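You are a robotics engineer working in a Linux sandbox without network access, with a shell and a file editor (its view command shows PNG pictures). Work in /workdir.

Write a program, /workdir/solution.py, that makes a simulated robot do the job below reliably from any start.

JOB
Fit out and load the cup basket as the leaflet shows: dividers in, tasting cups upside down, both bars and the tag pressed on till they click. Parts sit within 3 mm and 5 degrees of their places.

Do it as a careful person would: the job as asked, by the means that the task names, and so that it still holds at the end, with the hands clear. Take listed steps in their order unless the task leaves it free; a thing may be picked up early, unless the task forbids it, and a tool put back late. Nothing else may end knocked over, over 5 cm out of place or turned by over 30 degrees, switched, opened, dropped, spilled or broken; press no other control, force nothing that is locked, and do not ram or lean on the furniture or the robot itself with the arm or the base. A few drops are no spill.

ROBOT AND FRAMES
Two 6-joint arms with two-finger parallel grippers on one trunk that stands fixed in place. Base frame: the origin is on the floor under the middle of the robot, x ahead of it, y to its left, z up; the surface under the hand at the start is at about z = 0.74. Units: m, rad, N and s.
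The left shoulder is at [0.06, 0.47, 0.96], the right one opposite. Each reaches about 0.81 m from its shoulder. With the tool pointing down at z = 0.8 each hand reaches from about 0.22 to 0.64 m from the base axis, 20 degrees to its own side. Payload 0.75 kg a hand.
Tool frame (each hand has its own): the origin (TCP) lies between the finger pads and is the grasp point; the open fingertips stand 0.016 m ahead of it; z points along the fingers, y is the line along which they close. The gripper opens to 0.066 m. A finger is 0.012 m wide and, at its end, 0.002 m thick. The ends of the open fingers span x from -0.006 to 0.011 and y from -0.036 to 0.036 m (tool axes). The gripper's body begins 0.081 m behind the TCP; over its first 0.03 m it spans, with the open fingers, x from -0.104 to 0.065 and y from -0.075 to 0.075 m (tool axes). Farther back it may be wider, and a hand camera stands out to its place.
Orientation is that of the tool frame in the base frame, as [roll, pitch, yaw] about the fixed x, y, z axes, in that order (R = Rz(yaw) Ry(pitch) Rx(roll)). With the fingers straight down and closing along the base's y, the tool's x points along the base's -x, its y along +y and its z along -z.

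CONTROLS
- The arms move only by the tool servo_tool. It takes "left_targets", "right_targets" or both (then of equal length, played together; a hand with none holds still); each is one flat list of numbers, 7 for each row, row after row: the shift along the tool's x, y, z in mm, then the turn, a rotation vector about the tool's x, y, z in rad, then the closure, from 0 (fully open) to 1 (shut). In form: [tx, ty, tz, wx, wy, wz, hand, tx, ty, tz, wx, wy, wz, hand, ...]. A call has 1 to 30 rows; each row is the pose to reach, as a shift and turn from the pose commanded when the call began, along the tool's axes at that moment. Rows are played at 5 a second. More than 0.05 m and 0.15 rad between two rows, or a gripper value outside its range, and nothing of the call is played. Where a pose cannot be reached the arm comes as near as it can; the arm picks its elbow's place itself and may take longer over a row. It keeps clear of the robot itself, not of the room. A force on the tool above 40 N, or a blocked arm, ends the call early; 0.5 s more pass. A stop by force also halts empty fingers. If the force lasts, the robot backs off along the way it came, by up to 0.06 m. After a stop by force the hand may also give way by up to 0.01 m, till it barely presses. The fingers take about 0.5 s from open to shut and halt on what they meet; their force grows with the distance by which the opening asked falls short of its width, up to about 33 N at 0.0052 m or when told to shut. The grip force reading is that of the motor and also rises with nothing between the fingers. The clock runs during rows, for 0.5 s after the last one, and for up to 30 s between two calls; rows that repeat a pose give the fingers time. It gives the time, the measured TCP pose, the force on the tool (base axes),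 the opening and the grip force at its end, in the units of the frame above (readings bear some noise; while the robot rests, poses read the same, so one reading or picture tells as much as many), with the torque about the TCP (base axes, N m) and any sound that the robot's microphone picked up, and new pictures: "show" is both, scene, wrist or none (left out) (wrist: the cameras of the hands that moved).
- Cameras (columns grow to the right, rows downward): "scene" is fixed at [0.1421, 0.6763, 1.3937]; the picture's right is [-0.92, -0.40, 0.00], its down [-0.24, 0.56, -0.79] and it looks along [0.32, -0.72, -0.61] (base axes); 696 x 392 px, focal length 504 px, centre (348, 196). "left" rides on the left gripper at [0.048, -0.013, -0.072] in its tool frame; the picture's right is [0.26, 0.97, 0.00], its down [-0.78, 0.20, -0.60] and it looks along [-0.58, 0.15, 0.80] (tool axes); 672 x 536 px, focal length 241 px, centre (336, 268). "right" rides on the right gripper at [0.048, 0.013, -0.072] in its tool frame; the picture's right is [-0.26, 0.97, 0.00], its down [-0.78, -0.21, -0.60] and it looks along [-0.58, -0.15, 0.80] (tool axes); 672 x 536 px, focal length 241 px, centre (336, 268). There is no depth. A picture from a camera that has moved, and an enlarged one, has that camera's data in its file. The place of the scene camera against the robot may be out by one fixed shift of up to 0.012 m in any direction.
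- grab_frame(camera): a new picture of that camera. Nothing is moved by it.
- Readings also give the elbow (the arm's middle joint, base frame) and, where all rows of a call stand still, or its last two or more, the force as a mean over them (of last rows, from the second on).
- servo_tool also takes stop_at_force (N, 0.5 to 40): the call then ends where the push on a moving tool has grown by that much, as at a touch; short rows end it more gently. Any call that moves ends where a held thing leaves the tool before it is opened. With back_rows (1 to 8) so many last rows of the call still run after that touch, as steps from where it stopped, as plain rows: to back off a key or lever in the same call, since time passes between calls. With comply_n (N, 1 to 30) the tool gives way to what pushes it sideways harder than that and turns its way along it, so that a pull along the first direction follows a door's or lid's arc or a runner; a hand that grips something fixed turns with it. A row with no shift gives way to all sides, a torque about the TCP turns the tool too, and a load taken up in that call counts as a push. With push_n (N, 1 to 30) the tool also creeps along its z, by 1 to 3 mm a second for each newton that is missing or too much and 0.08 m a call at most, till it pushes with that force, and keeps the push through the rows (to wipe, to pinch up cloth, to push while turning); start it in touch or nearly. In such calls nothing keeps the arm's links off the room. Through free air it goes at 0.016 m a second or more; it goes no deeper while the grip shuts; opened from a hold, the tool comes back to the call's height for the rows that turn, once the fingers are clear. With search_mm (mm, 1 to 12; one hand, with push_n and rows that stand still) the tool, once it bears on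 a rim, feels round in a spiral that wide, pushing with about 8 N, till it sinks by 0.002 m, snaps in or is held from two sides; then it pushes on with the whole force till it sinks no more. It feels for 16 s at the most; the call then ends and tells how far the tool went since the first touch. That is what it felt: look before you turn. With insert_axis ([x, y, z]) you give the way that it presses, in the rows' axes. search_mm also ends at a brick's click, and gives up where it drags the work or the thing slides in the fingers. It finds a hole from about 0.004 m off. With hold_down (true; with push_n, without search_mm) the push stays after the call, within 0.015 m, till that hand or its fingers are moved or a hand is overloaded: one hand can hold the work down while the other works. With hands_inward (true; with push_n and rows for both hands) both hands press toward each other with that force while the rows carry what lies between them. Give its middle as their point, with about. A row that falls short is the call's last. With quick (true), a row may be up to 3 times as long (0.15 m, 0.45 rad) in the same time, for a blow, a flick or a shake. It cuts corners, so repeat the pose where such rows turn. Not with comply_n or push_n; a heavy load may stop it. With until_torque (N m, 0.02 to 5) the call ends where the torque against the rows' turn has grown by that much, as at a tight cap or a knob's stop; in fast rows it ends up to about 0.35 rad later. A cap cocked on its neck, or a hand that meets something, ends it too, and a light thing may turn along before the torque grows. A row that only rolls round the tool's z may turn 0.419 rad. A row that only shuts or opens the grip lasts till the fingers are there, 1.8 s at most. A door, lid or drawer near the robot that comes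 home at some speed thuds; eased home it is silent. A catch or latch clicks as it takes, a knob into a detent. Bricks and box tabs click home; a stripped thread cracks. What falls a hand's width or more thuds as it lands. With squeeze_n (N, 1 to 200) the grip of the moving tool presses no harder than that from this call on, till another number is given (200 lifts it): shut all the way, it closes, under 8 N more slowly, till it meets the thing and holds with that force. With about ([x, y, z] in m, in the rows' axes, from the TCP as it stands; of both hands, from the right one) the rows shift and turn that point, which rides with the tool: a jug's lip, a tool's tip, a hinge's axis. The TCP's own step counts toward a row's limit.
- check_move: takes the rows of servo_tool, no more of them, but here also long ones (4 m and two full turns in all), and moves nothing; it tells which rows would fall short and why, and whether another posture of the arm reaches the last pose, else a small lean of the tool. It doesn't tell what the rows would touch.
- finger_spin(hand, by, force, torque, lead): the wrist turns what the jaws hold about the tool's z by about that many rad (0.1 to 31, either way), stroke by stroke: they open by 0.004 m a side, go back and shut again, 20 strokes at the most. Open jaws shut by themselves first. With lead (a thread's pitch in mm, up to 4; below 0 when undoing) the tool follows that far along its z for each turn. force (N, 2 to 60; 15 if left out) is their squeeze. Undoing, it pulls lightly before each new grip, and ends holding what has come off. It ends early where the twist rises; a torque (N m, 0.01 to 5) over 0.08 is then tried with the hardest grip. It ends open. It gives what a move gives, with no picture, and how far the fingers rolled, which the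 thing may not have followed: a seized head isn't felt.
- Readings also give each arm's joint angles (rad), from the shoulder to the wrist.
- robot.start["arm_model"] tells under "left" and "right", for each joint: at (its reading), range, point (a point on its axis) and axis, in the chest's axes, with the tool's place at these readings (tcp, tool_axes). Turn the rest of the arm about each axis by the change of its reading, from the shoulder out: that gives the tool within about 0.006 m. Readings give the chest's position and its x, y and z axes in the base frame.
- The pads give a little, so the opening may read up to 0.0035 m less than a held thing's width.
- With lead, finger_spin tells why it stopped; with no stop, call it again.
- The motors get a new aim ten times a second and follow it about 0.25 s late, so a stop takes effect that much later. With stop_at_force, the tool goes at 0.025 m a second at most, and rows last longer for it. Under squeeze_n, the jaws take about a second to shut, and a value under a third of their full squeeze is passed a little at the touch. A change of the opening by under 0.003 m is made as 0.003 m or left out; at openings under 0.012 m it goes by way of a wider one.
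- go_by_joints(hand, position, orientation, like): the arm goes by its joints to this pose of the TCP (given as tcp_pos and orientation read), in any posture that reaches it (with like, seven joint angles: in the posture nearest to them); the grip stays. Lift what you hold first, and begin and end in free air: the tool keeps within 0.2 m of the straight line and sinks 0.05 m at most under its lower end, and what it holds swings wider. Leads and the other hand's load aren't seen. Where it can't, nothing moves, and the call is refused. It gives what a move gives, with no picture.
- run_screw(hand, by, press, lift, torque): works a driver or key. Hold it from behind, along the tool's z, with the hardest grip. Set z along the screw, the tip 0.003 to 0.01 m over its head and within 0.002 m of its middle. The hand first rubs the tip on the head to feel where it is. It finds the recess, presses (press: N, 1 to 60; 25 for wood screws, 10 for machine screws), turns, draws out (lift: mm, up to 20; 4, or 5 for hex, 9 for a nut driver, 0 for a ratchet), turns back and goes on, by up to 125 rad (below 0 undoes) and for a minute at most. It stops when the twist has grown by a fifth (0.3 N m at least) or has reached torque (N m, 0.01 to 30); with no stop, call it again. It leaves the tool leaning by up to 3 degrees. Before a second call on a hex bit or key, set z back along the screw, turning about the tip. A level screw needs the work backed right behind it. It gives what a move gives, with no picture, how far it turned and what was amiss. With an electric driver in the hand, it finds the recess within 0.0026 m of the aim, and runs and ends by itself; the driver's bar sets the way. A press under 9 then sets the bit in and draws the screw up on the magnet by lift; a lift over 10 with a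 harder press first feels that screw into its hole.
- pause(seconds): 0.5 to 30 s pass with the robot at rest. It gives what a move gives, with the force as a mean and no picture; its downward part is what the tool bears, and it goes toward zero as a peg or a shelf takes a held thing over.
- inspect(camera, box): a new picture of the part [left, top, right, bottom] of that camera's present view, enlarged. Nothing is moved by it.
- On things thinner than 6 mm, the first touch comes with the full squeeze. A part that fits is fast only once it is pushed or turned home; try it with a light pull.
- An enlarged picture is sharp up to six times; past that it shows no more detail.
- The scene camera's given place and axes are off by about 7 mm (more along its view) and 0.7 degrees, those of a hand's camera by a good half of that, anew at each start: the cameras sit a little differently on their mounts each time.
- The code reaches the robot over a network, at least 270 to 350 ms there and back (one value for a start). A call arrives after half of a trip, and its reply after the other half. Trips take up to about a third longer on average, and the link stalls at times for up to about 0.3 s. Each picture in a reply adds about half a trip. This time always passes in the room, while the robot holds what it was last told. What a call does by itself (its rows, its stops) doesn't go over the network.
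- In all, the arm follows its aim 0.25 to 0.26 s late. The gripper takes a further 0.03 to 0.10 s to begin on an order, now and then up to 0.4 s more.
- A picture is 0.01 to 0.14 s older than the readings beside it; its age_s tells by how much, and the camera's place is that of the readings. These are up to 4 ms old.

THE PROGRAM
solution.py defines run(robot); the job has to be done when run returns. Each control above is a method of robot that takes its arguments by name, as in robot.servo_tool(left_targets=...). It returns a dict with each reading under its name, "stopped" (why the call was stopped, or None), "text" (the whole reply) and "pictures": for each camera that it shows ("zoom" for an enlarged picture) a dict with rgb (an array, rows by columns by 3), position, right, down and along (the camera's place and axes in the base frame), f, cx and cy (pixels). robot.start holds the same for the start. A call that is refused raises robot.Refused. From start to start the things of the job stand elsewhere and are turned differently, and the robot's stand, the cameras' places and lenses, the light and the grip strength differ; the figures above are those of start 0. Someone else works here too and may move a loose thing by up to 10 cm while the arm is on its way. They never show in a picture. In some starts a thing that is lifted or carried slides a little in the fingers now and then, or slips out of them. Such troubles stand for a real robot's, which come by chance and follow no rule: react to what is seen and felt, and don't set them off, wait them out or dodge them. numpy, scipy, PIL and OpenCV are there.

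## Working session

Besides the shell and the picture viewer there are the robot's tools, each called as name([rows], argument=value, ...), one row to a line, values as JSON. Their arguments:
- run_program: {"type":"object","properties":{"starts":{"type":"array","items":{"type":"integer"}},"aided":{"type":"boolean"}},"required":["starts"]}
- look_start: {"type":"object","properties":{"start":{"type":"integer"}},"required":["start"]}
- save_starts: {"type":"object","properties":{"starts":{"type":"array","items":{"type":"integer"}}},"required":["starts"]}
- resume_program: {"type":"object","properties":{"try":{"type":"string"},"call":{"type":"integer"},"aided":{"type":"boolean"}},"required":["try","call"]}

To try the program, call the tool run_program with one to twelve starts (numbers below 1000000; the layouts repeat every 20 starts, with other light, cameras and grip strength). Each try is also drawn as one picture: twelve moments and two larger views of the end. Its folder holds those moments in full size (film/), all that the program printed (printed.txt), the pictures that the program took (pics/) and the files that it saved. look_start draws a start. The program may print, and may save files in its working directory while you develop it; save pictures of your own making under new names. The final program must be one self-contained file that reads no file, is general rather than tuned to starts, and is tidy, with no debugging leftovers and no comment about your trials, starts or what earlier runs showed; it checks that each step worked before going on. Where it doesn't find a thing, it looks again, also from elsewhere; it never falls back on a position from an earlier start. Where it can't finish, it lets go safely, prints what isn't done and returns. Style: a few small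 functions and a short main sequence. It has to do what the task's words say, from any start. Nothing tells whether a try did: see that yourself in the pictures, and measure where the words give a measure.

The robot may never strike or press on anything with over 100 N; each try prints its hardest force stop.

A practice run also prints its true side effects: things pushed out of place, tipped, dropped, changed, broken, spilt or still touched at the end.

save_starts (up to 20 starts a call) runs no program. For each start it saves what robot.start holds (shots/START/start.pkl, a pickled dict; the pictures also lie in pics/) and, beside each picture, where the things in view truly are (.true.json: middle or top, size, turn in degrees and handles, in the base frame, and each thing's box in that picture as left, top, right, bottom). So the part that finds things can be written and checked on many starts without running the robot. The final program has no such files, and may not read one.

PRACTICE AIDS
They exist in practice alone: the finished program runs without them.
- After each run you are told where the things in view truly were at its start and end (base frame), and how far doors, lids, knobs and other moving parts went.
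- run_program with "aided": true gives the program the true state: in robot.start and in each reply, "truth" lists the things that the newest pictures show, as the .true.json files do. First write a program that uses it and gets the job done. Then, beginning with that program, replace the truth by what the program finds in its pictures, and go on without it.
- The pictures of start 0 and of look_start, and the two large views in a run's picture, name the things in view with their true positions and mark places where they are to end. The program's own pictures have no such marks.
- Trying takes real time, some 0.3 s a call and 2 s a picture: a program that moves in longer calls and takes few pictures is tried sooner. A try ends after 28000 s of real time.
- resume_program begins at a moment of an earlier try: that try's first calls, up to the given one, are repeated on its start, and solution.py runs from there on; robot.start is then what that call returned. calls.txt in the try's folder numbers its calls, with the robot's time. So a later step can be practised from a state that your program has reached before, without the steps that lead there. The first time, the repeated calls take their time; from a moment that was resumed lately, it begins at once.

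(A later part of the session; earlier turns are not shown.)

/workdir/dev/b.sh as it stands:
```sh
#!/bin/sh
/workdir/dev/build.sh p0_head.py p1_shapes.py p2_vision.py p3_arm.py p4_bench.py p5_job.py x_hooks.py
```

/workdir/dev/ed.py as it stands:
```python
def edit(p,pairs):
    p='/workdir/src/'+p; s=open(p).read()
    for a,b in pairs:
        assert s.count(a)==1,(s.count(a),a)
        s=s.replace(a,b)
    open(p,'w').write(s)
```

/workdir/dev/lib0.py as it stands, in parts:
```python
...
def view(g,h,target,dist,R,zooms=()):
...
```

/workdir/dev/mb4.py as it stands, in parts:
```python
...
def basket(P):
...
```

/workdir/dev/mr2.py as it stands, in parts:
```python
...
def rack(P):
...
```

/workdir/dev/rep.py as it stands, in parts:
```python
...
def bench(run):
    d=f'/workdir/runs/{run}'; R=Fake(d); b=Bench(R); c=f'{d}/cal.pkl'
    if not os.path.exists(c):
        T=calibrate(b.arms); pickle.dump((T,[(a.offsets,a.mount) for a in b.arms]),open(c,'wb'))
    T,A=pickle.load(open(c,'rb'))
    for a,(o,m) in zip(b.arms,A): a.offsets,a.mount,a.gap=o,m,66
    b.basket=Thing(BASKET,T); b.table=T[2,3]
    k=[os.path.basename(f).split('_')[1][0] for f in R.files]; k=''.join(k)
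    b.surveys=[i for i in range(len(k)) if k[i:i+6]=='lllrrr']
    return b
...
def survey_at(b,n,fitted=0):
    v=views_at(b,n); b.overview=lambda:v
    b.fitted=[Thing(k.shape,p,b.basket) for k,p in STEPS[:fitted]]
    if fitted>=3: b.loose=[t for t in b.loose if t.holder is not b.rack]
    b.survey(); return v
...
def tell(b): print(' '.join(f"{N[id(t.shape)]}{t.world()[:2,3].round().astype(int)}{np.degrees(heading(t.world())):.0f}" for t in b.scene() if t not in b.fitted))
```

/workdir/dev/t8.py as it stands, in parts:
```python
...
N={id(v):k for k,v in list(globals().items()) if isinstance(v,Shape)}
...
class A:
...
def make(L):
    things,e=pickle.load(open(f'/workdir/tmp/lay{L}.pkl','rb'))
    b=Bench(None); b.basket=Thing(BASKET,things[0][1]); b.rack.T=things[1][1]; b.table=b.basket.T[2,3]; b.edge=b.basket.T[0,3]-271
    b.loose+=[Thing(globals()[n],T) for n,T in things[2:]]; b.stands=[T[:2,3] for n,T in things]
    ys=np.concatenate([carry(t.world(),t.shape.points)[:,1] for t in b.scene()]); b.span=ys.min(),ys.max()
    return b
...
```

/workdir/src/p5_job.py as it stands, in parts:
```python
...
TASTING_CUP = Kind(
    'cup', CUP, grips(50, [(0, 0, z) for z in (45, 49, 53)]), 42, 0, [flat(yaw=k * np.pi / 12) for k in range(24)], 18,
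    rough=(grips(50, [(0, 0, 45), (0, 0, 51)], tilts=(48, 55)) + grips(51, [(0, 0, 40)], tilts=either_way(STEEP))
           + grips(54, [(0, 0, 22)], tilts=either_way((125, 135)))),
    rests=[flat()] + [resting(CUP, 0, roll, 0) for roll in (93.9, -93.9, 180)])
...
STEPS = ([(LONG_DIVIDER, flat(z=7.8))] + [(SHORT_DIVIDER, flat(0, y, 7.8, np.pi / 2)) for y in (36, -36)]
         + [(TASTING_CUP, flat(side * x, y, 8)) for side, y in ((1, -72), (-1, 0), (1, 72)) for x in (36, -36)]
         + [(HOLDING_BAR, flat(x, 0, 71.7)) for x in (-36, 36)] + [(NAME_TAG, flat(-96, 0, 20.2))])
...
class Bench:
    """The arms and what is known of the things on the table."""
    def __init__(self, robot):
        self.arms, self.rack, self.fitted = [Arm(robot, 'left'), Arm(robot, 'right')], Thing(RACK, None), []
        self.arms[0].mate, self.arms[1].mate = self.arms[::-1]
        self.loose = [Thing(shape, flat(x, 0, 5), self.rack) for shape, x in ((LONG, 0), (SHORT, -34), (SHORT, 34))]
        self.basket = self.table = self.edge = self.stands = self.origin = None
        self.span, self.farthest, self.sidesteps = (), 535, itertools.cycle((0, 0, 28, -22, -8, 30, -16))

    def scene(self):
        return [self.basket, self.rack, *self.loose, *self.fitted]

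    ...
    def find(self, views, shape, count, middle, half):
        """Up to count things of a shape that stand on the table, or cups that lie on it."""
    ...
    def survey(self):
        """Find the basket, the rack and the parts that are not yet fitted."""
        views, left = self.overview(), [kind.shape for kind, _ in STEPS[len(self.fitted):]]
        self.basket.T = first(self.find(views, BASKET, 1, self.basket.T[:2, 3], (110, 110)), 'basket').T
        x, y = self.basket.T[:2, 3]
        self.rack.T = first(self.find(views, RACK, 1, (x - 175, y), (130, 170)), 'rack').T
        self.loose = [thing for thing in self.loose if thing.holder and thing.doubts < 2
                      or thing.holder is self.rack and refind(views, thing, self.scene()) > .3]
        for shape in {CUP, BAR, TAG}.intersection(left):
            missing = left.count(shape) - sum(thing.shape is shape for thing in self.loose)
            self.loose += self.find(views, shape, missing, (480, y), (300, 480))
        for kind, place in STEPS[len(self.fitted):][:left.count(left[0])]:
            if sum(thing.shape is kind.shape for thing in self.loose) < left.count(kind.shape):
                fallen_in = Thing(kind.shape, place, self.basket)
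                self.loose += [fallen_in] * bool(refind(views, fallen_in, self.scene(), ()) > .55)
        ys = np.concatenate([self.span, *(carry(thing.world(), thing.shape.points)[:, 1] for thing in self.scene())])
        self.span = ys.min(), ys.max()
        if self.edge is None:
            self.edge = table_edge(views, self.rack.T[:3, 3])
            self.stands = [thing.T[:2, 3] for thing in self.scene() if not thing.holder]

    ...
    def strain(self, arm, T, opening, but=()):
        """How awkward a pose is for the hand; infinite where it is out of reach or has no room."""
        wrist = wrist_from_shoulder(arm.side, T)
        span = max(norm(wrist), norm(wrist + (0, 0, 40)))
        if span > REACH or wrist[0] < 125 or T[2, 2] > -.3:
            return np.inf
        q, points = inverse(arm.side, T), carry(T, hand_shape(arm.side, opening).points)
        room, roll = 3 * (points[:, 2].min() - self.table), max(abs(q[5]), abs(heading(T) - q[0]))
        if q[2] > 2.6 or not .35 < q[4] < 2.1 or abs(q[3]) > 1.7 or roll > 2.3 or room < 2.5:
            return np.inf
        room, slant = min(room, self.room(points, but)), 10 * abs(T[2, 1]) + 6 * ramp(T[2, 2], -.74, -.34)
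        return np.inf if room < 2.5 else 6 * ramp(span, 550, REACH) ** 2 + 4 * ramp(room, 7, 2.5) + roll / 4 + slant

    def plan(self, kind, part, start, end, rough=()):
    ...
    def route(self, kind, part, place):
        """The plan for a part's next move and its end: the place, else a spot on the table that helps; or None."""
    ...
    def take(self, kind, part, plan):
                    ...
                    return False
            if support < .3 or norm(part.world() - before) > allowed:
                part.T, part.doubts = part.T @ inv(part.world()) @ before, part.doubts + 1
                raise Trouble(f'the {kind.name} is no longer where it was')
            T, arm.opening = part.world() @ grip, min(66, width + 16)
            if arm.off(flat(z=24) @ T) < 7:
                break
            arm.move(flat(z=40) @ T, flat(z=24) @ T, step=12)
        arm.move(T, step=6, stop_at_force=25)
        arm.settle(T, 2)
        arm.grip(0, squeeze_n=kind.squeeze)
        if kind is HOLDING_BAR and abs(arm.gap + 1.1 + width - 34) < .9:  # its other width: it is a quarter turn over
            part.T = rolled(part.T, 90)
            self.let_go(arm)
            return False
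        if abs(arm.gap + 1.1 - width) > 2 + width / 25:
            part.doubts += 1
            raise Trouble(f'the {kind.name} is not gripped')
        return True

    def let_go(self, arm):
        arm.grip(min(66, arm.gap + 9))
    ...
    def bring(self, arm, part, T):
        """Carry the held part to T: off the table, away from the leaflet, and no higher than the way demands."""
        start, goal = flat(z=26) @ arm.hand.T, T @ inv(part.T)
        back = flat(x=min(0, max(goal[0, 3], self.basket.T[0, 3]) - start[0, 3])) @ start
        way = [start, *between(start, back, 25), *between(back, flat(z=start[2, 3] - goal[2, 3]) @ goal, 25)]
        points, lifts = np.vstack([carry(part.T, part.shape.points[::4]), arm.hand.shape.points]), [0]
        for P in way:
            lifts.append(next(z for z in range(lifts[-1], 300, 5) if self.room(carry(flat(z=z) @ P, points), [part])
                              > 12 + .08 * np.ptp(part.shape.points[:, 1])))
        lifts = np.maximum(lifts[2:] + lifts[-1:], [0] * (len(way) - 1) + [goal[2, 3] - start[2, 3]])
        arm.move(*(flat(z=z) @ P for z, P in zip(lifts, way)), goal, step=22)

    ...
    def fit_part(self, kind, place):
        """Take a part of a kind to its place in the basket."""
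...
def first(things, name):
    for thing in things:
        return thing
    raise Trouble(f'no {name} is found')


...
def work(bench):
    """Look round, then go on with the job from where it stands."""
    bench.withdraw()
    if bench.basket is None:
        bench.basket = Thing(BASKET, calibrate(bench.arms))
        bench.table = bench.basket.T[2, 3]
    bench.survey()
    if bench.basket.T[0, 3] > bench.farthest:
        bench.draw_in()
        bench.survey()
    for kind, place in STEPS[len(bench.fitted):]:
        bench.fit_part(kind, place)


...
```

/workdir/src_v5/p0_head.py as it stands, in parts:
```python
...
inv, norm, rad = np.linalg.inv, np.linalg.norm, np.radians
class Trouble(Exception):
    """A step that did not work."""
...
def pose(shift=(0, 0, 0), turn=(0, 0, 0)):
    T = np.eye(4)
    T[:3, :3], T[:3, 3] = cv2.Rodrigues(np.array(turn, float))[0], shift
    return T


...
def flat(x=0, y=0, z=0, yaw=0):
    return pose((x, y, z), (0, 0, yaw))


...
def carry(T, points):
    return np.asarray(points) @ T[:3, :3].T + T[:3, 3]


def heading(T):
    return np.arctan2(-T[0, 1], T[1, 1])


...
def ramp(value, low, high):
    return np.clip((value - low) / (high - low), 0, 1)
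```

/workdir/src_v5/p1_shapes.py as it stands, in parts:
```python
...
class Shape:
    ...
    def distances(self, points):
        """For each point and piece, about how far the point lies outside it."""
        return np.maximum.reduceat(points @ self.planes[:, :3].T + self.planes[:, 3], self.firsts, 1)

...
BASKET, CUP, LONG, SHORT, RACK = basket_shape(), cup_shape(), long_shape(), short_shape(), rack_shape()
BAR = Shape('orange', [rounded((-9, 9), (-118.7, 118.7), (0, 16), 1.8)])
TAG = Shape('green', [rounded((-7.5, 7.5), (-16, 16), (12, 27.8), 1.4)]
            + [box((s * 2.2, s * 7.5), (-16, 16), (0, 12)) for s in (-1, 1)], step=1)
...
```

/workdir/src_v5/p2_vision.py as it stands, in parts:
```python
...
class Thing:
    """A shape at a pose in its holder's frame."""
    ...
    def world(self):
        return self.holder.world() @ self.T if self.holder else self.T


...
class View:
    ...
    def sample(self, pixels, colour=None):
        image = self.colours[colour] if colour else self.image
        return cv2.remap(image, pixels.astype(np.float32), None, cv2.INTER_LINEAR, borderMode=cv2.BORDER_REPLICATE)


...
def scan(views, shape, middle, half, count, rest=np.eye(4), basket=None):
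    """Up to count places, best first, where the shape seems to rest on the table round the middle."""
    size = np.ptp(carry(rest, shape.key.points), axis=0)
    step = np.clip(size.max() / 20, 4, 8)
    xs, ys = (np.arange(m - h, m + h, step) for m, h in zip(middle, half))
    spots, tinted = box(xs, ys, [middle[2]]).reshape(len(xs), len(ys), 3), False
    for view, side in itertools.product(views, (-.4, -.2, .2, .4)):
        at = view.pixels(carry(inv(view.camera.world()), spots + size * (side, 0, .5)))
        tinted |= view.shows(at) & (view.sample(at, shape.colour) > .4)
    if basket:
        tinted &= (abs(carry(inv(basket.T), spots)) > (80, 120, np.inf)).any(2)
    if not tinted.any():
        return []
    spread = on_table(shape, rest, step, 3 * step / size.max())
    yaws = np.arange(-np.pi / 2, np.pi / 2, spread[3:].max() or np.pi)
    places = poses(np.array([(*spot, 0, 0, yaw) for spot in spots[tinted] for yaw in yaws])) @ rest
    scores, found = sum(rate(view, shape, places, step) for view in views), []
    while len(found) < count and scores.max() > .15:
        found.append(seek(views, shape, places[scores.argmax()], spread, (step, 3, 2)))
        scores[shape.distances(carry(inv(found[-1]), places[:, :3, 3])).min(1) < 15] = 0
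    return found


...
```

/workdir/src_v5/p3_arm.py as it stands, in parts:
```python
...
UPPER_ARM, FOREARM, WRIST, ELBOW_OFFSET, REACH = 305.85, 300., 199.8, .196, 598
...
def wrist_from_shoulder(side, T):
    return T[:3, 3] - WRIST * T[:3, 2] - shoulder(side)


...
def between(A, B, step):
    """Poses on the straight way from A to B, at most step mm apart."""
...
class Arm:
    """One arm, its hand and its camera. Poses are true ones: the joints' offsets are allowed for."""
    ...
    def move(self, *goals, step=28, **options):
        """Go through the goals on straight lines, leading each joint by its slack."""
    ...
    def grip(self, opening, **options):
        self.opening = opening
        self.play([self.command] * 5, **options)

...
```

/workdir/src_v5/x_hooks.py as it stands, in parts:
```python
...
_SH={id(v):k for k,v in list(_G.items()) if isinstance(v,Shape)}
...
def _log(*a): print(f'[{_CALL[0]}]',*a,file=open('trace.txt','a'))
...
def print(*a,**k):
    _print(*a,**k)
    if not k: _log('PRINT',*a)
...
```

```bash
cd /workdir/dev; cat > t16.py <<'E'
from t8 import *
def mv(s,*g,**k):
    part=[t for t in b.loose if t.holder is s.hand]
    if part and len(b.fitted) in (1,):
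        part=part[0]; path=[T for A,B in zip([s.hand.T,*g],g) for T in between(A,B,22)]
        for T in path:
            P=carry(T@part.T,part.shape.points); W=inv(b.basket.T)@T@part.T
            print(W[:3,3].round(),round(np.degrees(heading(W))),{N[id(t.shape)]:round(t.shape.distances(carry(inv(t.world()),P)).min()) for t in b.scene() if t is not part and t.shape.distances(carry(inv(t.world()),P)).min()<45})
    s.hand.T=g[-1]
A.move=mv
b=make(9)
for kind,place in STEPS[:2]: b.fit_part(kind,place)
E
python t16.py; grep -E "^\[(6[0-9]|7[0-9]|8[0-9])\]" ../runs/035_start69/trace.txt | cut -c1-150; awk '$1>=66 && $1<=72' ../runs/035_start69/log.txt | cut -c1-150
```

```text
[-160.   45.   25.] -168 {'BASKET': 39, 'RACK': 6}
[-160.   45.   46.] -168 {'BASKET': 40, 'RACK': 26}
[-160.   45.   56.] -168 {'BASKET': 41, 'RACK': 36}
[-154.   44.   58.] -166 {'BASKET': 31, 'RACK': 38}
[-148.   43.   61.] -163 {'BASKET': 28, 'RACK': 41}
[-142.   43.   66.] -160 {'BASKET': 33}
[-136.   42.   71.] -157 {'BASKET': 30}
[-130.   42.   71.] -154 {'BASKET': 28}
[-124.   41.   71.] -152 {'BASKET': 28}
[-118.   40.   71.] -149 {'BASKET': 28}
[-112.   40.   71.] -146 {'BASKET': 28}
[-106.   40.   71.] -143 {'BASKET': 28}
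[-100.   39.   71.] -140 {'BASKET': 28}
[-94.  39.  73.] -138 {'BASKET': 30, 'LONG': 43}
[-88.  38.  76.] -135 {'BASKET': 32, 'LONG': 34}
[-83.  38.  76.] -132 {'BASKET': 32, 'LONG': 28}
[-77.  38.  76.] -129 {'BASKET': 32, 'LONG': 27}
[-71.  38.  76.] -126 {'BASKET': 32, 'LONG': 27}
[-65.  37.  76.] -124 {'BASKET': 32, 'LONG': 27}
[-60.  37.  76.] -121 {'BASKET': 32, 'LONG': 27}
[-54.  37.  76.] -118 {'BASKET': 32, 'LONG': 27}
[-48.  37.  76.] -115 {'BASKET': 32, 'LONG': 27}
[-43.  37.  76.] -112 {'BASKET': 32, 'LONG': 27}
[-37.  37.  76.] -110 {'BASKET': 32, 'LONG': 27}
[-32.  36.  76.] -107 {'BASKET': 32, 'LONG': 27}
[-26.  36.  76.] -104 {'BASKET': 32, 'LONG': 27}
[-21.  36.  76.] -101 {'BASKET': 32, 'LONG': 27}
[-16.  36.  76.] -98 {'BASKET': 32, 'LONG': 27}
[-10.  36.  76.] -96 {'BASKET': 32, 'LONG': 27}
[-5. 36. 76.] -93 {'BASKET': 32, 'LONG': 27}
[-0. 36. 76.] -90 {'BASKET': 32, 'LONG': 27}
[-0. 36. 64.] -90 {'BASKET': 20, 'LONG': 14}
[61] align 80 84 [-0.4 -0.1 -0.  -0.1  0.1 -0.1] [-0.1  0.4 -0.1  0.3 -0.  -0.2]
[61]   miss [ 0.3  0.8  0.5  0.1 -0.1  0.1] FREE LONG
[61] STEP 1 cpu 17
[64] refind 79 79 [0.1 3.4 0.  0.  0.  0.1]
[66] refind 87 87 [-0.   0.9  0.   0.   0.  -0.1]
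[68] take short divider [353.2 116.9] left up [0. 0. 1.] tilt 10 g -19 w 4 cost 1.2 gap 2.8
[72] align 79 78 [-0.2 -0.3  0.2  0.   0.1 -0.1] [ 0.1 -1.7 -1.7 -3.3 -0.   0.2]
[72]   miss [-3.6  1.1 52.   0.1  3.5  0.4] held SHORT
[77] align 74 73 [-0.4  0.2  0.2  0.   0.1 -0.2] [-0.1 -0.2 -0.4 -0.4  0.   0.1]
[77]   miss [ 0.9  0.3 32.7  0.   0.3  0.3] held SHORT
[80] align 66 68 [-1.6 -0.3 -0.1 -0.  -0.  -0.1] [-0.1 -0.3 -0.2 -0.3 -0.   0.2]
[80]   miss [ 2.6 -0.  -0.1 -0.1  0.3  0.6] held SHORT
[83] align 61 59 [-0.3  0.1 -0.1  0.1  0.1  0. ] [-0.1  0.  -0.  -0.1  0.   0.2]
[83]   miss [ 2.9  0.   0.5 -0.4 -0.3  0.4] held SHORT
[86] align 55 55 [-0.4  0.1  0.  -0.2 -0.  -0.1] [ 0.  -0.2  0.1 -0.2 -0.   0. ]
[86]   miss [ 1.7  0.4  0.6 -0.1  0.1  0.3] held SHORT
67 servo_tool left [('stop_at_force', 25)] rows 7 tcp [354.  140.4 784.6] F [0.3, 0.4, -0.7] gap 0.0202 0.0 stopped None 
68 servo_tool left [('squeeze_n', 200)] rows 5 tcp [354.  140.4 784.8] F [0.2, 0.4, -0.4] gap 0.0028 32.9 stopped None 
69 servo_tool left [] rows 21 tcp [493.  114.4 838.4] F [-2.6, 1.7, -0.9] gap 0.0028 33.3 stopped None 
70 servo_tool right [] rows 17 tcp [ 423.7 -127.6  994.4] F [1.6, 0.1, 0.5] gap 0.066 0.0 stopped None 
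```

```bash
cd /workdir/dev; python - <<'E'
from ed import edit
edit('p2_vision.py',[('''(view.sample(at, shape.colour) > .4)''','''(view.sample(at, shape.colour) > (.15 if shape is RACK else .4))''')])
edit('p5_job.py',[('''        self.basket.T = first(self.find(views, BASKET, 1, self.basket.T[:2, 3], (110, 110)), 'basket').T
        x, y = self.basket.T[:2, 3]
        self.rack.T = first(self.find(views, RACK, 1, (x - 175, y), (130, 170)), 'rack').T
''','''        self.basket.T = first(self.find(views, BASKET, 1, self.basket.T[:2, 3], (140, 140)), 'basket').T
        if SHORT in left:
            self.rack.T = first(self.find(views, RACK, 1, self.rack.T[:2, 3], (130, 170)), 'rack').T
'''),
('''missing, (480, y), (300, 480))''','''missing, (480, self.basket.T[1, 3]), (300, 480))'''),
('''        bench.table = bench.basket.T[2, 3]
''','''        bench.table, bench.rack.T = bench.basket.T[2, 3], flat(x=-175) @ bench.basket.T
'''),
('''        points, lifts = np.vstack([carry(part.T, part.shape.points[::4]), arm.hand.shape.points]), [0]
''','''        held = carry(part.T, part.shape.points[::4])
        drooping = held - .25 * np.outer(abs(held @ part.T[:3, 1]), start[2, :3])  # should it pivot in the fingers
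        points, lifts = np.vstack([held, drooping, arm.hand.shape.points]), [0]
'''),
('''        self.span, self.farthest, self.sidesteps = (), 535, itertools.cycle((0, 0, 28, -22, -8, 30, -16))
''','''        self.span, self.farthest, self.sidesteps = (), 535, itertools.cycle((0, 0, 28, -22, -8, 30, -16))
        self.in_vain = []  # where the wrist was in grips that failed
'''),
('''        return np.inf if room < 2.5 else 6 * ramp(span, 550, REACH) ** 2 + 4 * ramp(room, 7, 2.5) + roll / 4 + slant
''','''        if room < 2.5:
            return np.inf
        failures = sum(norm(wrist - other) < 30 for other in self.in_vain)
        return 6 * ramp(span, 550, REACH) ** 2 + 4 * ramp(room, 7, 2.5) + roll / 4 + slant + 5 * failures
'''),
('''        arm.move(T, step=6, stop_at_force=25)
''','''        self.in_vain.append(wrist_from_shoulder(arm.side, T))
        arm.move(T, step=6, stop_at_force=25)
'''),
('''            raise Trouble(f'the {kind.name} is not gripped')
        return True
''','''            raise Trouble(f'the {kind.name} is not gripped')
        self.in_vain.pop()
        return True
''')])
edit('../dev/rep.py',[("b.table=T[2,3]\n","b.table=T[2,3]; b.rack.T=flat(x=-175)@T\n")])
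E
cat > r3.py <<'E'
from rep import *
for run,n0,n in(('037_start92',0,3),('037_start95',1,3)):
    b=bench(run); survey_at(b,0,0); survey_at(b,n0,0); t=time.time(); v=survey_at(b,n,8); tell(b); print(time.time()-t)
    b.fitted[3:]=[Thing(CUP,flat(x,y,8),b.basket) for y in(-72,0,72) for x in(-36,36)][:5]
    part=[t for t in b.loose if t.shape is CUP][0]
    for _ in range(3):
        t=time.time(); r=b.route(TASTING_CUP,part,b.basket.T@flat(36,72,8))
        if not r: print('none'); break
        p,end=r; g=p.grip.pick; T=part.T@p.start@g; print(round(p.cost,1),p.arm.name,p.grip.width,np.degrees(np.arccos(-g[2,2])).round(),'tool',T[:3,3],T[:3,2],'to',end[:3,3],end[2,2].round(),round(time.time()-t)); part.T=end@p.end
        if end[2,3]>b.table+5 and end[2,2]>.9: break
E
python r3.py; K=c ./par.sh t11.py | cut -c1-150
```

```text
BASKET[512  19]0 RACK[342  24]3 TAG[266 208]-91 CUP[ 336 -108]-24 BAR[482 292]-79 BAR[ 438 -261]76
11.154521703720093
10.2 right 50 55.0 tool [285.35 -82.03 774.55] [ 0.48 -0.45 -0.75] to [ 389.81 -118.34  740.95] 1.0 2
6.3 left 50 32.0 tool [ 387.71 -114.7   799.84] [ 0.26 -0.46 -0.85] to [547.91  91.3  748.95] 1.0 0
BASKET[546  61]1 RACK[381  29]10 TAG[405 330]58 CUP[607 251]-96 BAR[583 327]-85 BAR[ 704 -277]-84
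5.547961711883545
8.4 left 51 55.0 tool [611.38 296.22 777.98] [-0.06 -0.62 -0.78] to [486.45 240.24 738.99] 1.0 2
5.0 left 50 16.0 tool [486.27 240.34 798.5 ] [ 0.24 -0.14 -0.96] to [580.93 134.03 746.99] 1.0 0
0 8 [445. 213.] -83.0 cL55:8 cL10:2 2 s
1 5 [ 404. -142.] 162.0 cR69:16 cL10:1 cL22:3 cL10:2 cL10:2 2 s
2 8 [381. 226.] 107.0 cL62:12 cL10:2 2 s
3 7 [462. 362.] 85.0 cL69:13 cL10:1 cL10:1 3 s
4 7 [504. 248.] 4.0 cL55:8 cL27:5 cL10:2 2 s
5 7 [461. 206.] -42.0 cL90:5 cL42:6 cL16:4 cL10:2 6 s
6 5 [ 290. -123.] -56.0 cR48:7 cL27:3 cL32:5 cL27:5 cL10:2 2 s
7 8 [382. 159.] 143.0 cL69:11 cL16:3 2 s
8 7 [482. 212.] -39.0 cL16:4 cL55:16 cL10:2 8 s
9 5 [ 312. -133.] -77.0 cR48:7 cL10:1 cL22:3 cL10:3 cL10:1 2 s
10 7 [551. 243.] -105.0 cL42:7 cL32:6 cL10:3 2 s
11 3 [ 600. -201.] 180.0 cR90:15 cR42:6 cR37:7 cR16:3 cR32:4 cL27:3 cL16:4 cL10:2 4 s
12 6 [571. 222.] -19.0 cL90:5 cL42:6 cL32:4 cL16:4 cL10:2 10 s
13 8 [421. 272.] 128.0 cL90:5 cL55:9 cL10:2 6 s
14 3 [ 560. -245.] -50.0 cR69:16 cR32:7 cR10:3 cR27:3 cL32:5 cL27:5 cL10:2 2 s
15 8 [413. 209.] 114.0 cL69:15 cL10:2 2 s
16 6 [587. 338.] -25.0 cL55:10 cL16:2 cL10:2 cL10:1 2 s
17 7 [491. 208.] 5.0 cL90:16 cR55:8 cL32:6 cL10:2 10 s
18 8 [427. 257.] 23.0 cL55:8 cL10:2 1 s
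19 6 [564. 213.] -27.0 cL55:19 cL32:5 cL22:5 cL10:2 2 s
```

```bash
cd /workdir; for f in runs/0{27,28,29,35,36}_*/log.txt; do grep -B1 "left the tool" $f | awk -v f=${f:5:11} '{match($0,/tcp \[[^]]*\]/); t=substr($0,RSTART+4,RLENGTH-4); match($0,/rows [0-9]+/); r=substr($0,RSTART,RLENGTH); match($0,/gap [0-9.]+/); g=substr($0,RSTART,RLENGTH); match($0,/in row [0-9]+/); w=RSTART?substr($0,RSTART,RLENGTH):""; if(w=="") {p=t" "g} else print f,$1,$3,p,"->",t,r,w}'; done; head -20 runs/036_start81/texts.txt | cut -c1-260
```

```text
027_start40 261 right [ 497.1 -159.5  801.8] gap 0.0483 -> [ 496.3 -143.2  907.7] rows 18 in row 7
028_start46 416 right [ 406.3 -315.7  758.6] gap 0.017 -> [ 420.2 -277.1  786.2] rows 22 in row 4
028_start47 145 right [ 465.1 -208.4  803.6] gap 0.0486 -> [ 479.2 -189.3  903.5] rows 16 in row 7
028_start49 193 right [ 328.6 -229.2  798.7] gap 0.0495 -> [ 365.9 -155.3  827.5] rows 24 in row 6
029_start61 367 left [570.5 410.2 758.9] gap 0.0168 -> [559.8 321.1 784. ] rows 26 in row 8
036_start76 152 left [458.8 -59.5 799.7] gap 0.0486 -> [494.9 -13.7 899.3] rows 17 in row 8
036_start81 243 left [630.5 323.1 797.3] gap 0.05 -> [575.4 324.6 878.9] rows 21 in row 6
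036_start81 302 left [530.2 330.4 798.1] gap 0.0502 -> [520.9 295.9 825.9] rows 21 in row 5
036_start82 330 left [390.9 281.8 798.6] gap 0.0493 -> [437.3 242.2 872.7] rows 20 in row 7
036_start85 188 right [ 305.7 -188.2  798. ] gap 0.0486 -> [ 335.8 -153.6  823.9] rows 18 in row 4
--- 243
time: 531.2
left_tcp_pos: [0.5754, 0.3246, 0.8789]
left_orientation: [3.033, 0.363, 2.733]
left_ft_force: [-2.5, 0.7, 0.4]
left_wrist_torque: [0.0, -0.04, 0.0]
left_finger_gap: 0.0103
left_gripper_force: 0.0
left_joint angles: [0.3, 0.49, 0.0, 1.538, -0.103, 0.745, -0.024]
left_elbow: [0.245, 0.4129, 1.197]
right_tcp_pos: [0.2982, -0.3721, 1.0341]
right_orientation: [3.087, 0.11, -2.824]
right_ft_force: [-0.4, 0.0, 0.8]
right_wrist_torque: [-0.04, -0.01, 0.03]
right_finger_gap: 0.0659
right_gripper_force: 0.0
right_joint angles: [0.351, -0.407, 0.0, 2.066, 0.051, 1.37, 0.023]
right_elbow: [0.0, -0.4921, 1.2591]
left joints allow a turn about the tool's z of: [2.967, -2.967]
chest position: [-0.0, -0.0, 0.9602]
```

```bash
cd /workdir; cat > src/x_stress.py <<'E'

# ---- stress test: drop things on purpose
_RNG=[None]; _DROP={id(CUP):.45,id(BAR):.35,id(TAG):.8}; _DONE=set()
_bring=Bench.bring; _mv=Arm.move
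def _b(self,arm,part,T):
    if _RNG[0] is None: _RNG[0]=np.random.default_rng(int(self.table*1e4)%100000)
    r=_RNG[0]; n=len(self.fitted)
    if T[2,3]>self.table+35 and abs(T[2,2])>.99 and norm((T-self.basket.T)[:2,3])<110 and n not in _DONE:
        _DONE.add(n)
        if r.random()<_DROP.get(id(part.shape),0):
            got=[]; arm.move=lambda *g,**k:got.extend(g); _bring(self,arm,part,T); del arm.move
            path=[P for A,B in zip([arm.hand.T,*got],got) for P in between(A,B,8)]
            d=np.cumsum([norm((B-A)[:3,3]) for A,B in zip([arm.hand.T,*path],path)]); L=r.uniform(40,130)
            k=min(np.searchsorted(d,L),len(path)-1); P=path[k]; tilt=r.choice([0,0,20,-20,30])*(part.shape is not BAR)
            P=P@pose((0,0,14))@pose(turn=(0,rad(tilt),0))@pose((0,0,-14))
            arm.move(*path[:k:3],P,step=22); _log('DROP',_SH[id(part.shape)],(P@part.T)[:3,3]-(0,0,self.table),tilt)
            arm.grip(66); arm.move(flat(z=72)@arm.hand.T); arm.grip(0)
            raise Trouble('test drop')
    return _bring(self,arm,part,T)
Bench.bring=_b
_per=persist
def persist(step,bench,tries): return _per(step,bench,tries+8*(tries>5))
E
cat > dev/bs.sh <<'E'
#!/bin/sh
/workdir/dev/build.sh p0_head.py p1_shapes.py p2_vision.py p3_arm.py p4_bench.py p5_job.py x_hooks.py x_stress.py
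E
chmod +x dev/bs.sh; dev/bs.sh
```

```text
(no output)
```

run_program(starts=[9,10,12,15,1,3,7,16], aided=true)

```text
start 9: the program ran to its end; ended at 1491 s after 609 calls; force stops 0; side effects: none; picture: runs/039_start9/film.png
truly, at the start (base frame, m): 
truly, at the end (base frame, m): long divider middle [0.515, 0.07, 0.769], turned -90.0 degrees; short divider middle [0.515, 0.034, 0.769], turned 0.0 degrees; short divider middle [0.515, 0.106, 0.769], turned 0.0 degrees; tasting cup middle [0.479, 0.141, 0.779], turned 152.0 degrees; tasting cup middle [0.552, 0.142, 0.779], turned 75.0 degrees; tasting cup middle [0.551, 0.07, 0.779], turned 70.0 degrees; tasting cup middle [0.48, 0.07, 0.779], turned 111.0 degrees; tasting cup middle [0.551, -0.003, 0.779], turned 134.0 degrees; tasting cup middle [0.479, -0.002, 0.779], turned -54.0 degrees; hold-down bar middle [0.479, 0.07, 0.82], turned 90.0 degrees; hold-down bar middle [0.551, 0.07, 0.82], turned -90.0 degrees; colour tag middle [0.419, 0.07, 0.774], turned 90.0 degrees; filter cover middle [0.34, -0.52, 0.767], turned -86.0 degrees; orange scrap tray middle [0.51, -0.39, 0.755], turned -90.0 degrees; filter body middle [0.49, -0.59, 0.781], turned -90.0 degrees; divider stand middle [0.32, 0.108, 0.749], turned -78.0 degrees
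Trouble: test drop
Trouble: test drop
Trouble: test drop
Trouble: test drop
Trouble: test drop
Done.
cpu 137

start 10: the program ran to its end; ended at 1260 s after 553 calls; force stops 0; side effects: none; picture: runs/039_start10/film.png
truly, at the start (base frame, m): 
truly, at the end (base frame, m): long divider middle [0.564, 0.028, 0.769], turned -89.0 degrees; short divider middle [0.565, -0.008, 0.769], turned -179.0 degrees; short divider middle [0.563, 0.063, 0.769], turned 1.0 degrees; tasting cup middle [0.528, 0.099, 0.779], turned 28.0 degrees; tasting cup middle [0.599, 0.101, 0.779], turned 37.0 degrees; tasting cup middle [0.6, 0.029, 0.779], turned 91.0 degrees; tasting cup middle [0.529, 0.026, 0.779], turned 76.0 degrees; tasting cup middle [0.53, -0.045, 0.779], turned 131.0 degrees; tasting cup middle [0.602, -0.043, 0.779], turned 118.0 degrees; hold-down bar middle [0.529, 0.027, 0.82], turned 91.0 degrees; hold-down bar middle [0.601, 0.029, 0.82], turned -89.0 degrees; colour tag middle [0.469, 0.026, 0.774], turned 91.0 degrees; filter cover middle [0.44, -0.57, 0.767], turned -86.0 degrees; orange scrap tray middle [0.61, -0.44, 0.755], turned -90.0 degrees; divider stand middle [0.401, 0.049, 0.749], turned -93.0 degrees
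Trouble: test drop
Trouble: test drop
Trouble: test drop
Done.
cpu 111

start 12: the program ran to its end; ended at 1874 s after 670 calls; force stops 0; side effects: none; picture: runs/039_start12/film.png
truly, at the start (base frame, m): 
truly, at the end (base frame, m): long divider middle [0.515, 0.02, 0.769], turned -90.0 degrees; short divider middle [0.515, -0.015, 0.769], turned -180.0 degrees; short divider middle [0.514, 0.056, 0.769], turned 0.0 degrees; tasting cup middle [0.552, 0.093, 0.779], turned 86.0 degrees; tasting cup middle [0.551, 0.021, 0.779], turned 144.0 degrees; tasting cup middle [0.479, 0.019, 0.779], turned 138.0 degrees; tasting cup middle [0.479, -0.051, 0.779], turned 119.0 degrees; tasting cup middle [0.552, -0.053, 0.779], turned 121.0 degrees; hold-down bar middle [0.44, -0.259, 0.748], turned 166.0 degrees; hold-down bar middle [0.484, 0.299, 0.748], turned -170.0 degrees; colour tag middle [0.27, 0.21, 0.754], turned -6.0 degrees; filter cover middle [0.34, -0.57, 0.767], turned -86.0 degrees; orange scrap tray middle [0.51, -0.44, 0.755], turned -90.0 degrees; filter body middle [0.49, -0.64, 0.781], turned -90.0 degrees; clogged mesh sleeve middle [0.34, -0.74, 0.776], turned 90.0 degrees
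Trouble: test drop
Trouble: test drop
Trouble: test drop
Trouble: test drop
Trouble: no cup within reach is found
Trouble: no cup within reach is found
Trouble: no cup within reach is found
Trouble: no cup within reach is found
Trouble: no cup within reach is found
Trouble: no cup within reach is found
Trouble: no cup within reach is found
Trouble: no cup within reach is found
Trouble: no cup within reach is found
Trouble: no cup within reach is found
Trouble: no cup within reach is found
Trouble: no cup within reach is found
Trouble: no cup within reach is found
Trouble: no cup within reach is found
Trouble: no cup within reach is found
Trouble: no cup within reach is found
Not done: cup, bar, bar, tag
cpu 246

start 15: the program ran to its end; ended at 1853 s after 689 calls; force stops 0; side effects: none; picture: runs/039_start15/film.png
truly, at the start (base frame, m): 
truly, at the end (base frame, m): long divider middle [0.544, 0.067, 0.769], turned -88.0 degrees; short divider middle [0.545, 0.03, 0.769], turned 2.0 degrees; short divider middle [0.542, 0.102, 0.769], turned 2.0 degrees; tasting cup middle [0.579, 0.069, 0.779], turned 18.0 degrees; tasting cup middle [0.577, 0.141, 0.779], turned 106.0 degrees; tasting cup middle [0.507, 0.065, 0.779], turned 76.0 degrees; tasting cup middle [0.582, -0.004, 0.779], turned 86.0 degrees; tasting cup middle [0.51, -0.007, 0.779], turned 144.0 degrees; tasting cup middle [0.811, -0.17, 0.766], turned 84.0 degrees; hold-down bar middle [0.708, -0.269, 0.748], turned -173.0 degrees; hold-down bar middle [0.579, 0.335, 0.748], turned -175.0 degrees; colour tag middle [0.402, 0.335, 0.754], turned 147.0 degrees; filter cover middle [0.44, -0.52, 0.767], turned -86.0 degrees; orange scrap tray middle [0.61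, -0.39, 0.755], turned -90.0 degrees; clogged mesh sleeve middle [0.44, -0.69, 0.776], turned 90.0 degrees; filter body middle [0.59, -0.59, 0.781], turned -90.0 degrees
Trouble: test drop
Trouble: test drop
Trouble: no cup within reach is found
Trouble: no cup within reach is found
Trouble: no cup within reach is found
Trouble: no cup within reach is found
Trouble: no cup within reach is found
Trouble: no cup within reach is found
Trouble: no cup within reach is found
Trouble: no cup within reach is found
Trouble: no cup within reach is found
Trouble: no cup within reach is found
Trouble: no cup within reach is found
Trouble: no cup within reach is found
Trouble: no cup within reach is found
Trouble: no cup within reach is found
Trouble: no cup within reach is found
Trouble: no cup within reach is found
Trouble: no cup within reach is found
Trouble: no cup within reach is found
Not done: cup, bar, bar, tag
cpu 214

start 1: the program ran to its end; ended at 1727 s after 682 calls; force stops 0; side effects: none; picture: runs/039_start1/film.png
truly, at the start (base frame, m): 
truly, at the end (base frame, m): long divider middle [0.522, 0.083, 0.769], turned -90.0 degrees; short divider middle [0.522, 0.047, 0.769], turned 0.0 degrees; short divider middle [0.522, 0.12, 0.769], turned 0.0 degrees; tasting cup middle [0.485, 0.155, 0.779], turned 151.0 degrees; tasting cup middle [0.558, 0.156, 0.779], turned 46.0 degrees; tasting cup middle [0.558, 0.083, 0.779], turned -15.0 degrees; tasting cup middle [0.486, 0.084, 0.779], turned 120.0 degrees; tasting cup middle [0.485, 0.013, 0.779], turned -75.0 degrees; tasting cup middle [0.558, 0.013, 0.779], turned 107.0 degrees; hold-down bar middle [0.486, 0.084, 0.82], turned -90.0 degrees; hold-down bar middle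 [0.558, 0.084, 0.82], turned -90.0 degrees; colour tag middle [0.426, 0.083, 0.774], turned 91.0 degrees; filter cover middle [0.39, -0.47, 0.767], turned -86.0 degrees; clogged mesh sleeve middle [0.39, -0.64, 0.776], turned 90.0 degrees; orange scrap tray middle [0.56, -0.34, 0.755], turned -90.0 degrees; filter body middle [0.54, -0.54, 0.781], turned -90.0 degrees
Trouble: the cup is no longer where it was
Trouble: test drop
Trouble: test drop
Trouble: test drop
Trouble: the bar is not gripped
Trouble: test drop
Done.
cpu 147

start 3: the program ran to its end; ended at 1315 s after 541 calls; force stops 0; side effects: none; picture: runs/039_start3/film.png
truly, at the start (base frame, m): 
truly, at the end (base frame, m): long divider middle [0.515, 0.17, 0.769], turned -90.0 degrees; short divider middle [0.516, 0.134, 0.769], turned 0.0 degrees; short divider middle [0.515, 0.206, 0.769], turned 0.0 degrees; tasting cup middle [0.48, 0.241, 0.779], turned 136.0 degrees; tasting cup middle [0.552, 0.242, 0.779], turned -60.0 degrees; tasting cup middle [0.55, 0.17, 0.779], turned 104.0 degrees; tasting cup middle [0.478, 0.17, 0.779], turned 125.0 degrees; tasting cup middle [0.479, 0.099, 0.779], turned 91.0 degrees; tasting cup middle [0.551, 0.099, 0.779], turned 75.0 degrees; hold-down bar middle [0.479, 0.17, 0.82], turned 90.0 degrees; hold-down bar middle [0.551, 0.17, 0.82], turned 90.0 degrees; colour tag middle [0.419, 0.17, 0.774], turned 90.0 degrees; filter cover middle [0.34, -0.42, 0.767], turned -86.0 degrees; divider stand middle [0.31, 0.22, 0.749], turned -90.0 degrees; clogged mesh sleeve middle [0.34, -0.59, 0.776], turned 90.0 degrees; filter body middle [0.49, -0.49, 0.781], turned -90.0 degrees
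Trouble: test drop
Trouble: test drop
Trouble: stopped in row 5 (left hand): the held thing left the tool; the commanded pose is now the measured one
Trouble: test drop
Done.
cpu 113

start 7: the program ran to its end; ended at 1306 s after 566 calls; force stops 0; side effects: none; picture: runs/039_start7/film.png
truly, at the start (base frame, m): 
truly, at the end (base frame, m): long divider middle [0.517, -0.032, 0.769], turned -91.0 degrees; short divider middle [0.516, -0.068, 0.769], turned 179.0 degrees; short divider middle [0.518, 0.004, 0.769], turned -1.0 degrees; tasting cup middle [0.483, 0.038, 0.779], turned 74.0 degrees; tasting cup middle [0.554, 0.04, 0.779], turned 63.0 degrees; tasting cup middle [0.553, -0.034, 0.779], turned 128.0 degrees; tasting cup middle [0.482, -0.03, 0.779], turned 44.0 degrees; tasting cup middle [0.479, -0.104, 0.779], turned 137.0 degrees; tasting cup middle [0.552, -0.106, 0.779], turned 131.0 degrees; hold-down bar middle [0.482, -0.032, 0.82], turned -91.0 degrees; hold-down bar middle [0.554, -0.033, 0.82], turned -91.0 degrees; colour tag middle [0.422, -0.03, 0.774], turned 89.0 degrees; filter cover middle [0.34, -0.62, 0.767], turned -86.0 degrees; orange scrap tray middle [0.51, -0.49, 0.755], turned -90.0 degrees
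Trouble: test drop
Trouble: test drop
Trouble: test drop
Done.
cpu 100

start 16: the program ran to its end; ended at 1681 s after 672 calls; force stops 1, the hardest at 60 N; side effects: none; picture: runs/039_start16/film.png
truly, at the start (base frame, m): 
truly, at the end (base frame, m): long divider middle [0.516, 0.119, 0.769], turned -90.0 degrees; short divider middle [0.516, 0.083, 0.769], turned 0.0 degrees; short divider middle [0.515, 0.156, 0.769], turned 0.0 degrees; tasting cup middle [0.48, 0.19, 0.779], turned -54.0 degrees; tasting cup middle [0.552, 0.191, 0.779], turned 43.0 degrees; tasting cup middle [0.552, 0.12, 0.779], turned 82.0 degrees; tasting cup middle [0.48, 0.12, 0.779], turned 90.0 degrees; tasting cup middle [0.479, 0.047, 0.779], turned 121.0 degrees; tasting cup middle [0.551, 0.048, 0.779], turned -177.0 degrees; hold-down bar middle [0.479, 0.12, 0.82], turned -90.0 degrees; hold-down bar middle [0.551, 0.12, 0.82], turned -90.0 degrees; colour tag middle [0.419, 0.12, 0.774], turned -90.0 degrees; filter cover middle [0.34, -0.47, 0.767], turned -86.0 degrees; orange scrap tray middle [0.51, -0.34, 0.755], turned -90.0 degrees; clogged mesh sleeve middle [0.34, -0.64, 0.776], turned 90.0 degrees; filter body middle [0.49, -0.54, 0.781], turned -90.0 degrees
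Trouble: test drop
Trouble: test drop
Trouble: stopped in row 5 (right hand): the held thing left the tool; the commanded pose is now the measured one
Trouble: stopped in row 14 (left hand): the held thing left the tool; the commanded pose is now the measured one
Trouble: test drop
Trouble: the tag is no longer where it was
Trouble: stopped in row 2 (left hand): the force on the tool passed its limit at 60 N (the readings are from after the stop); the commanded pose is now the measured one
Done.
cpu 122
```

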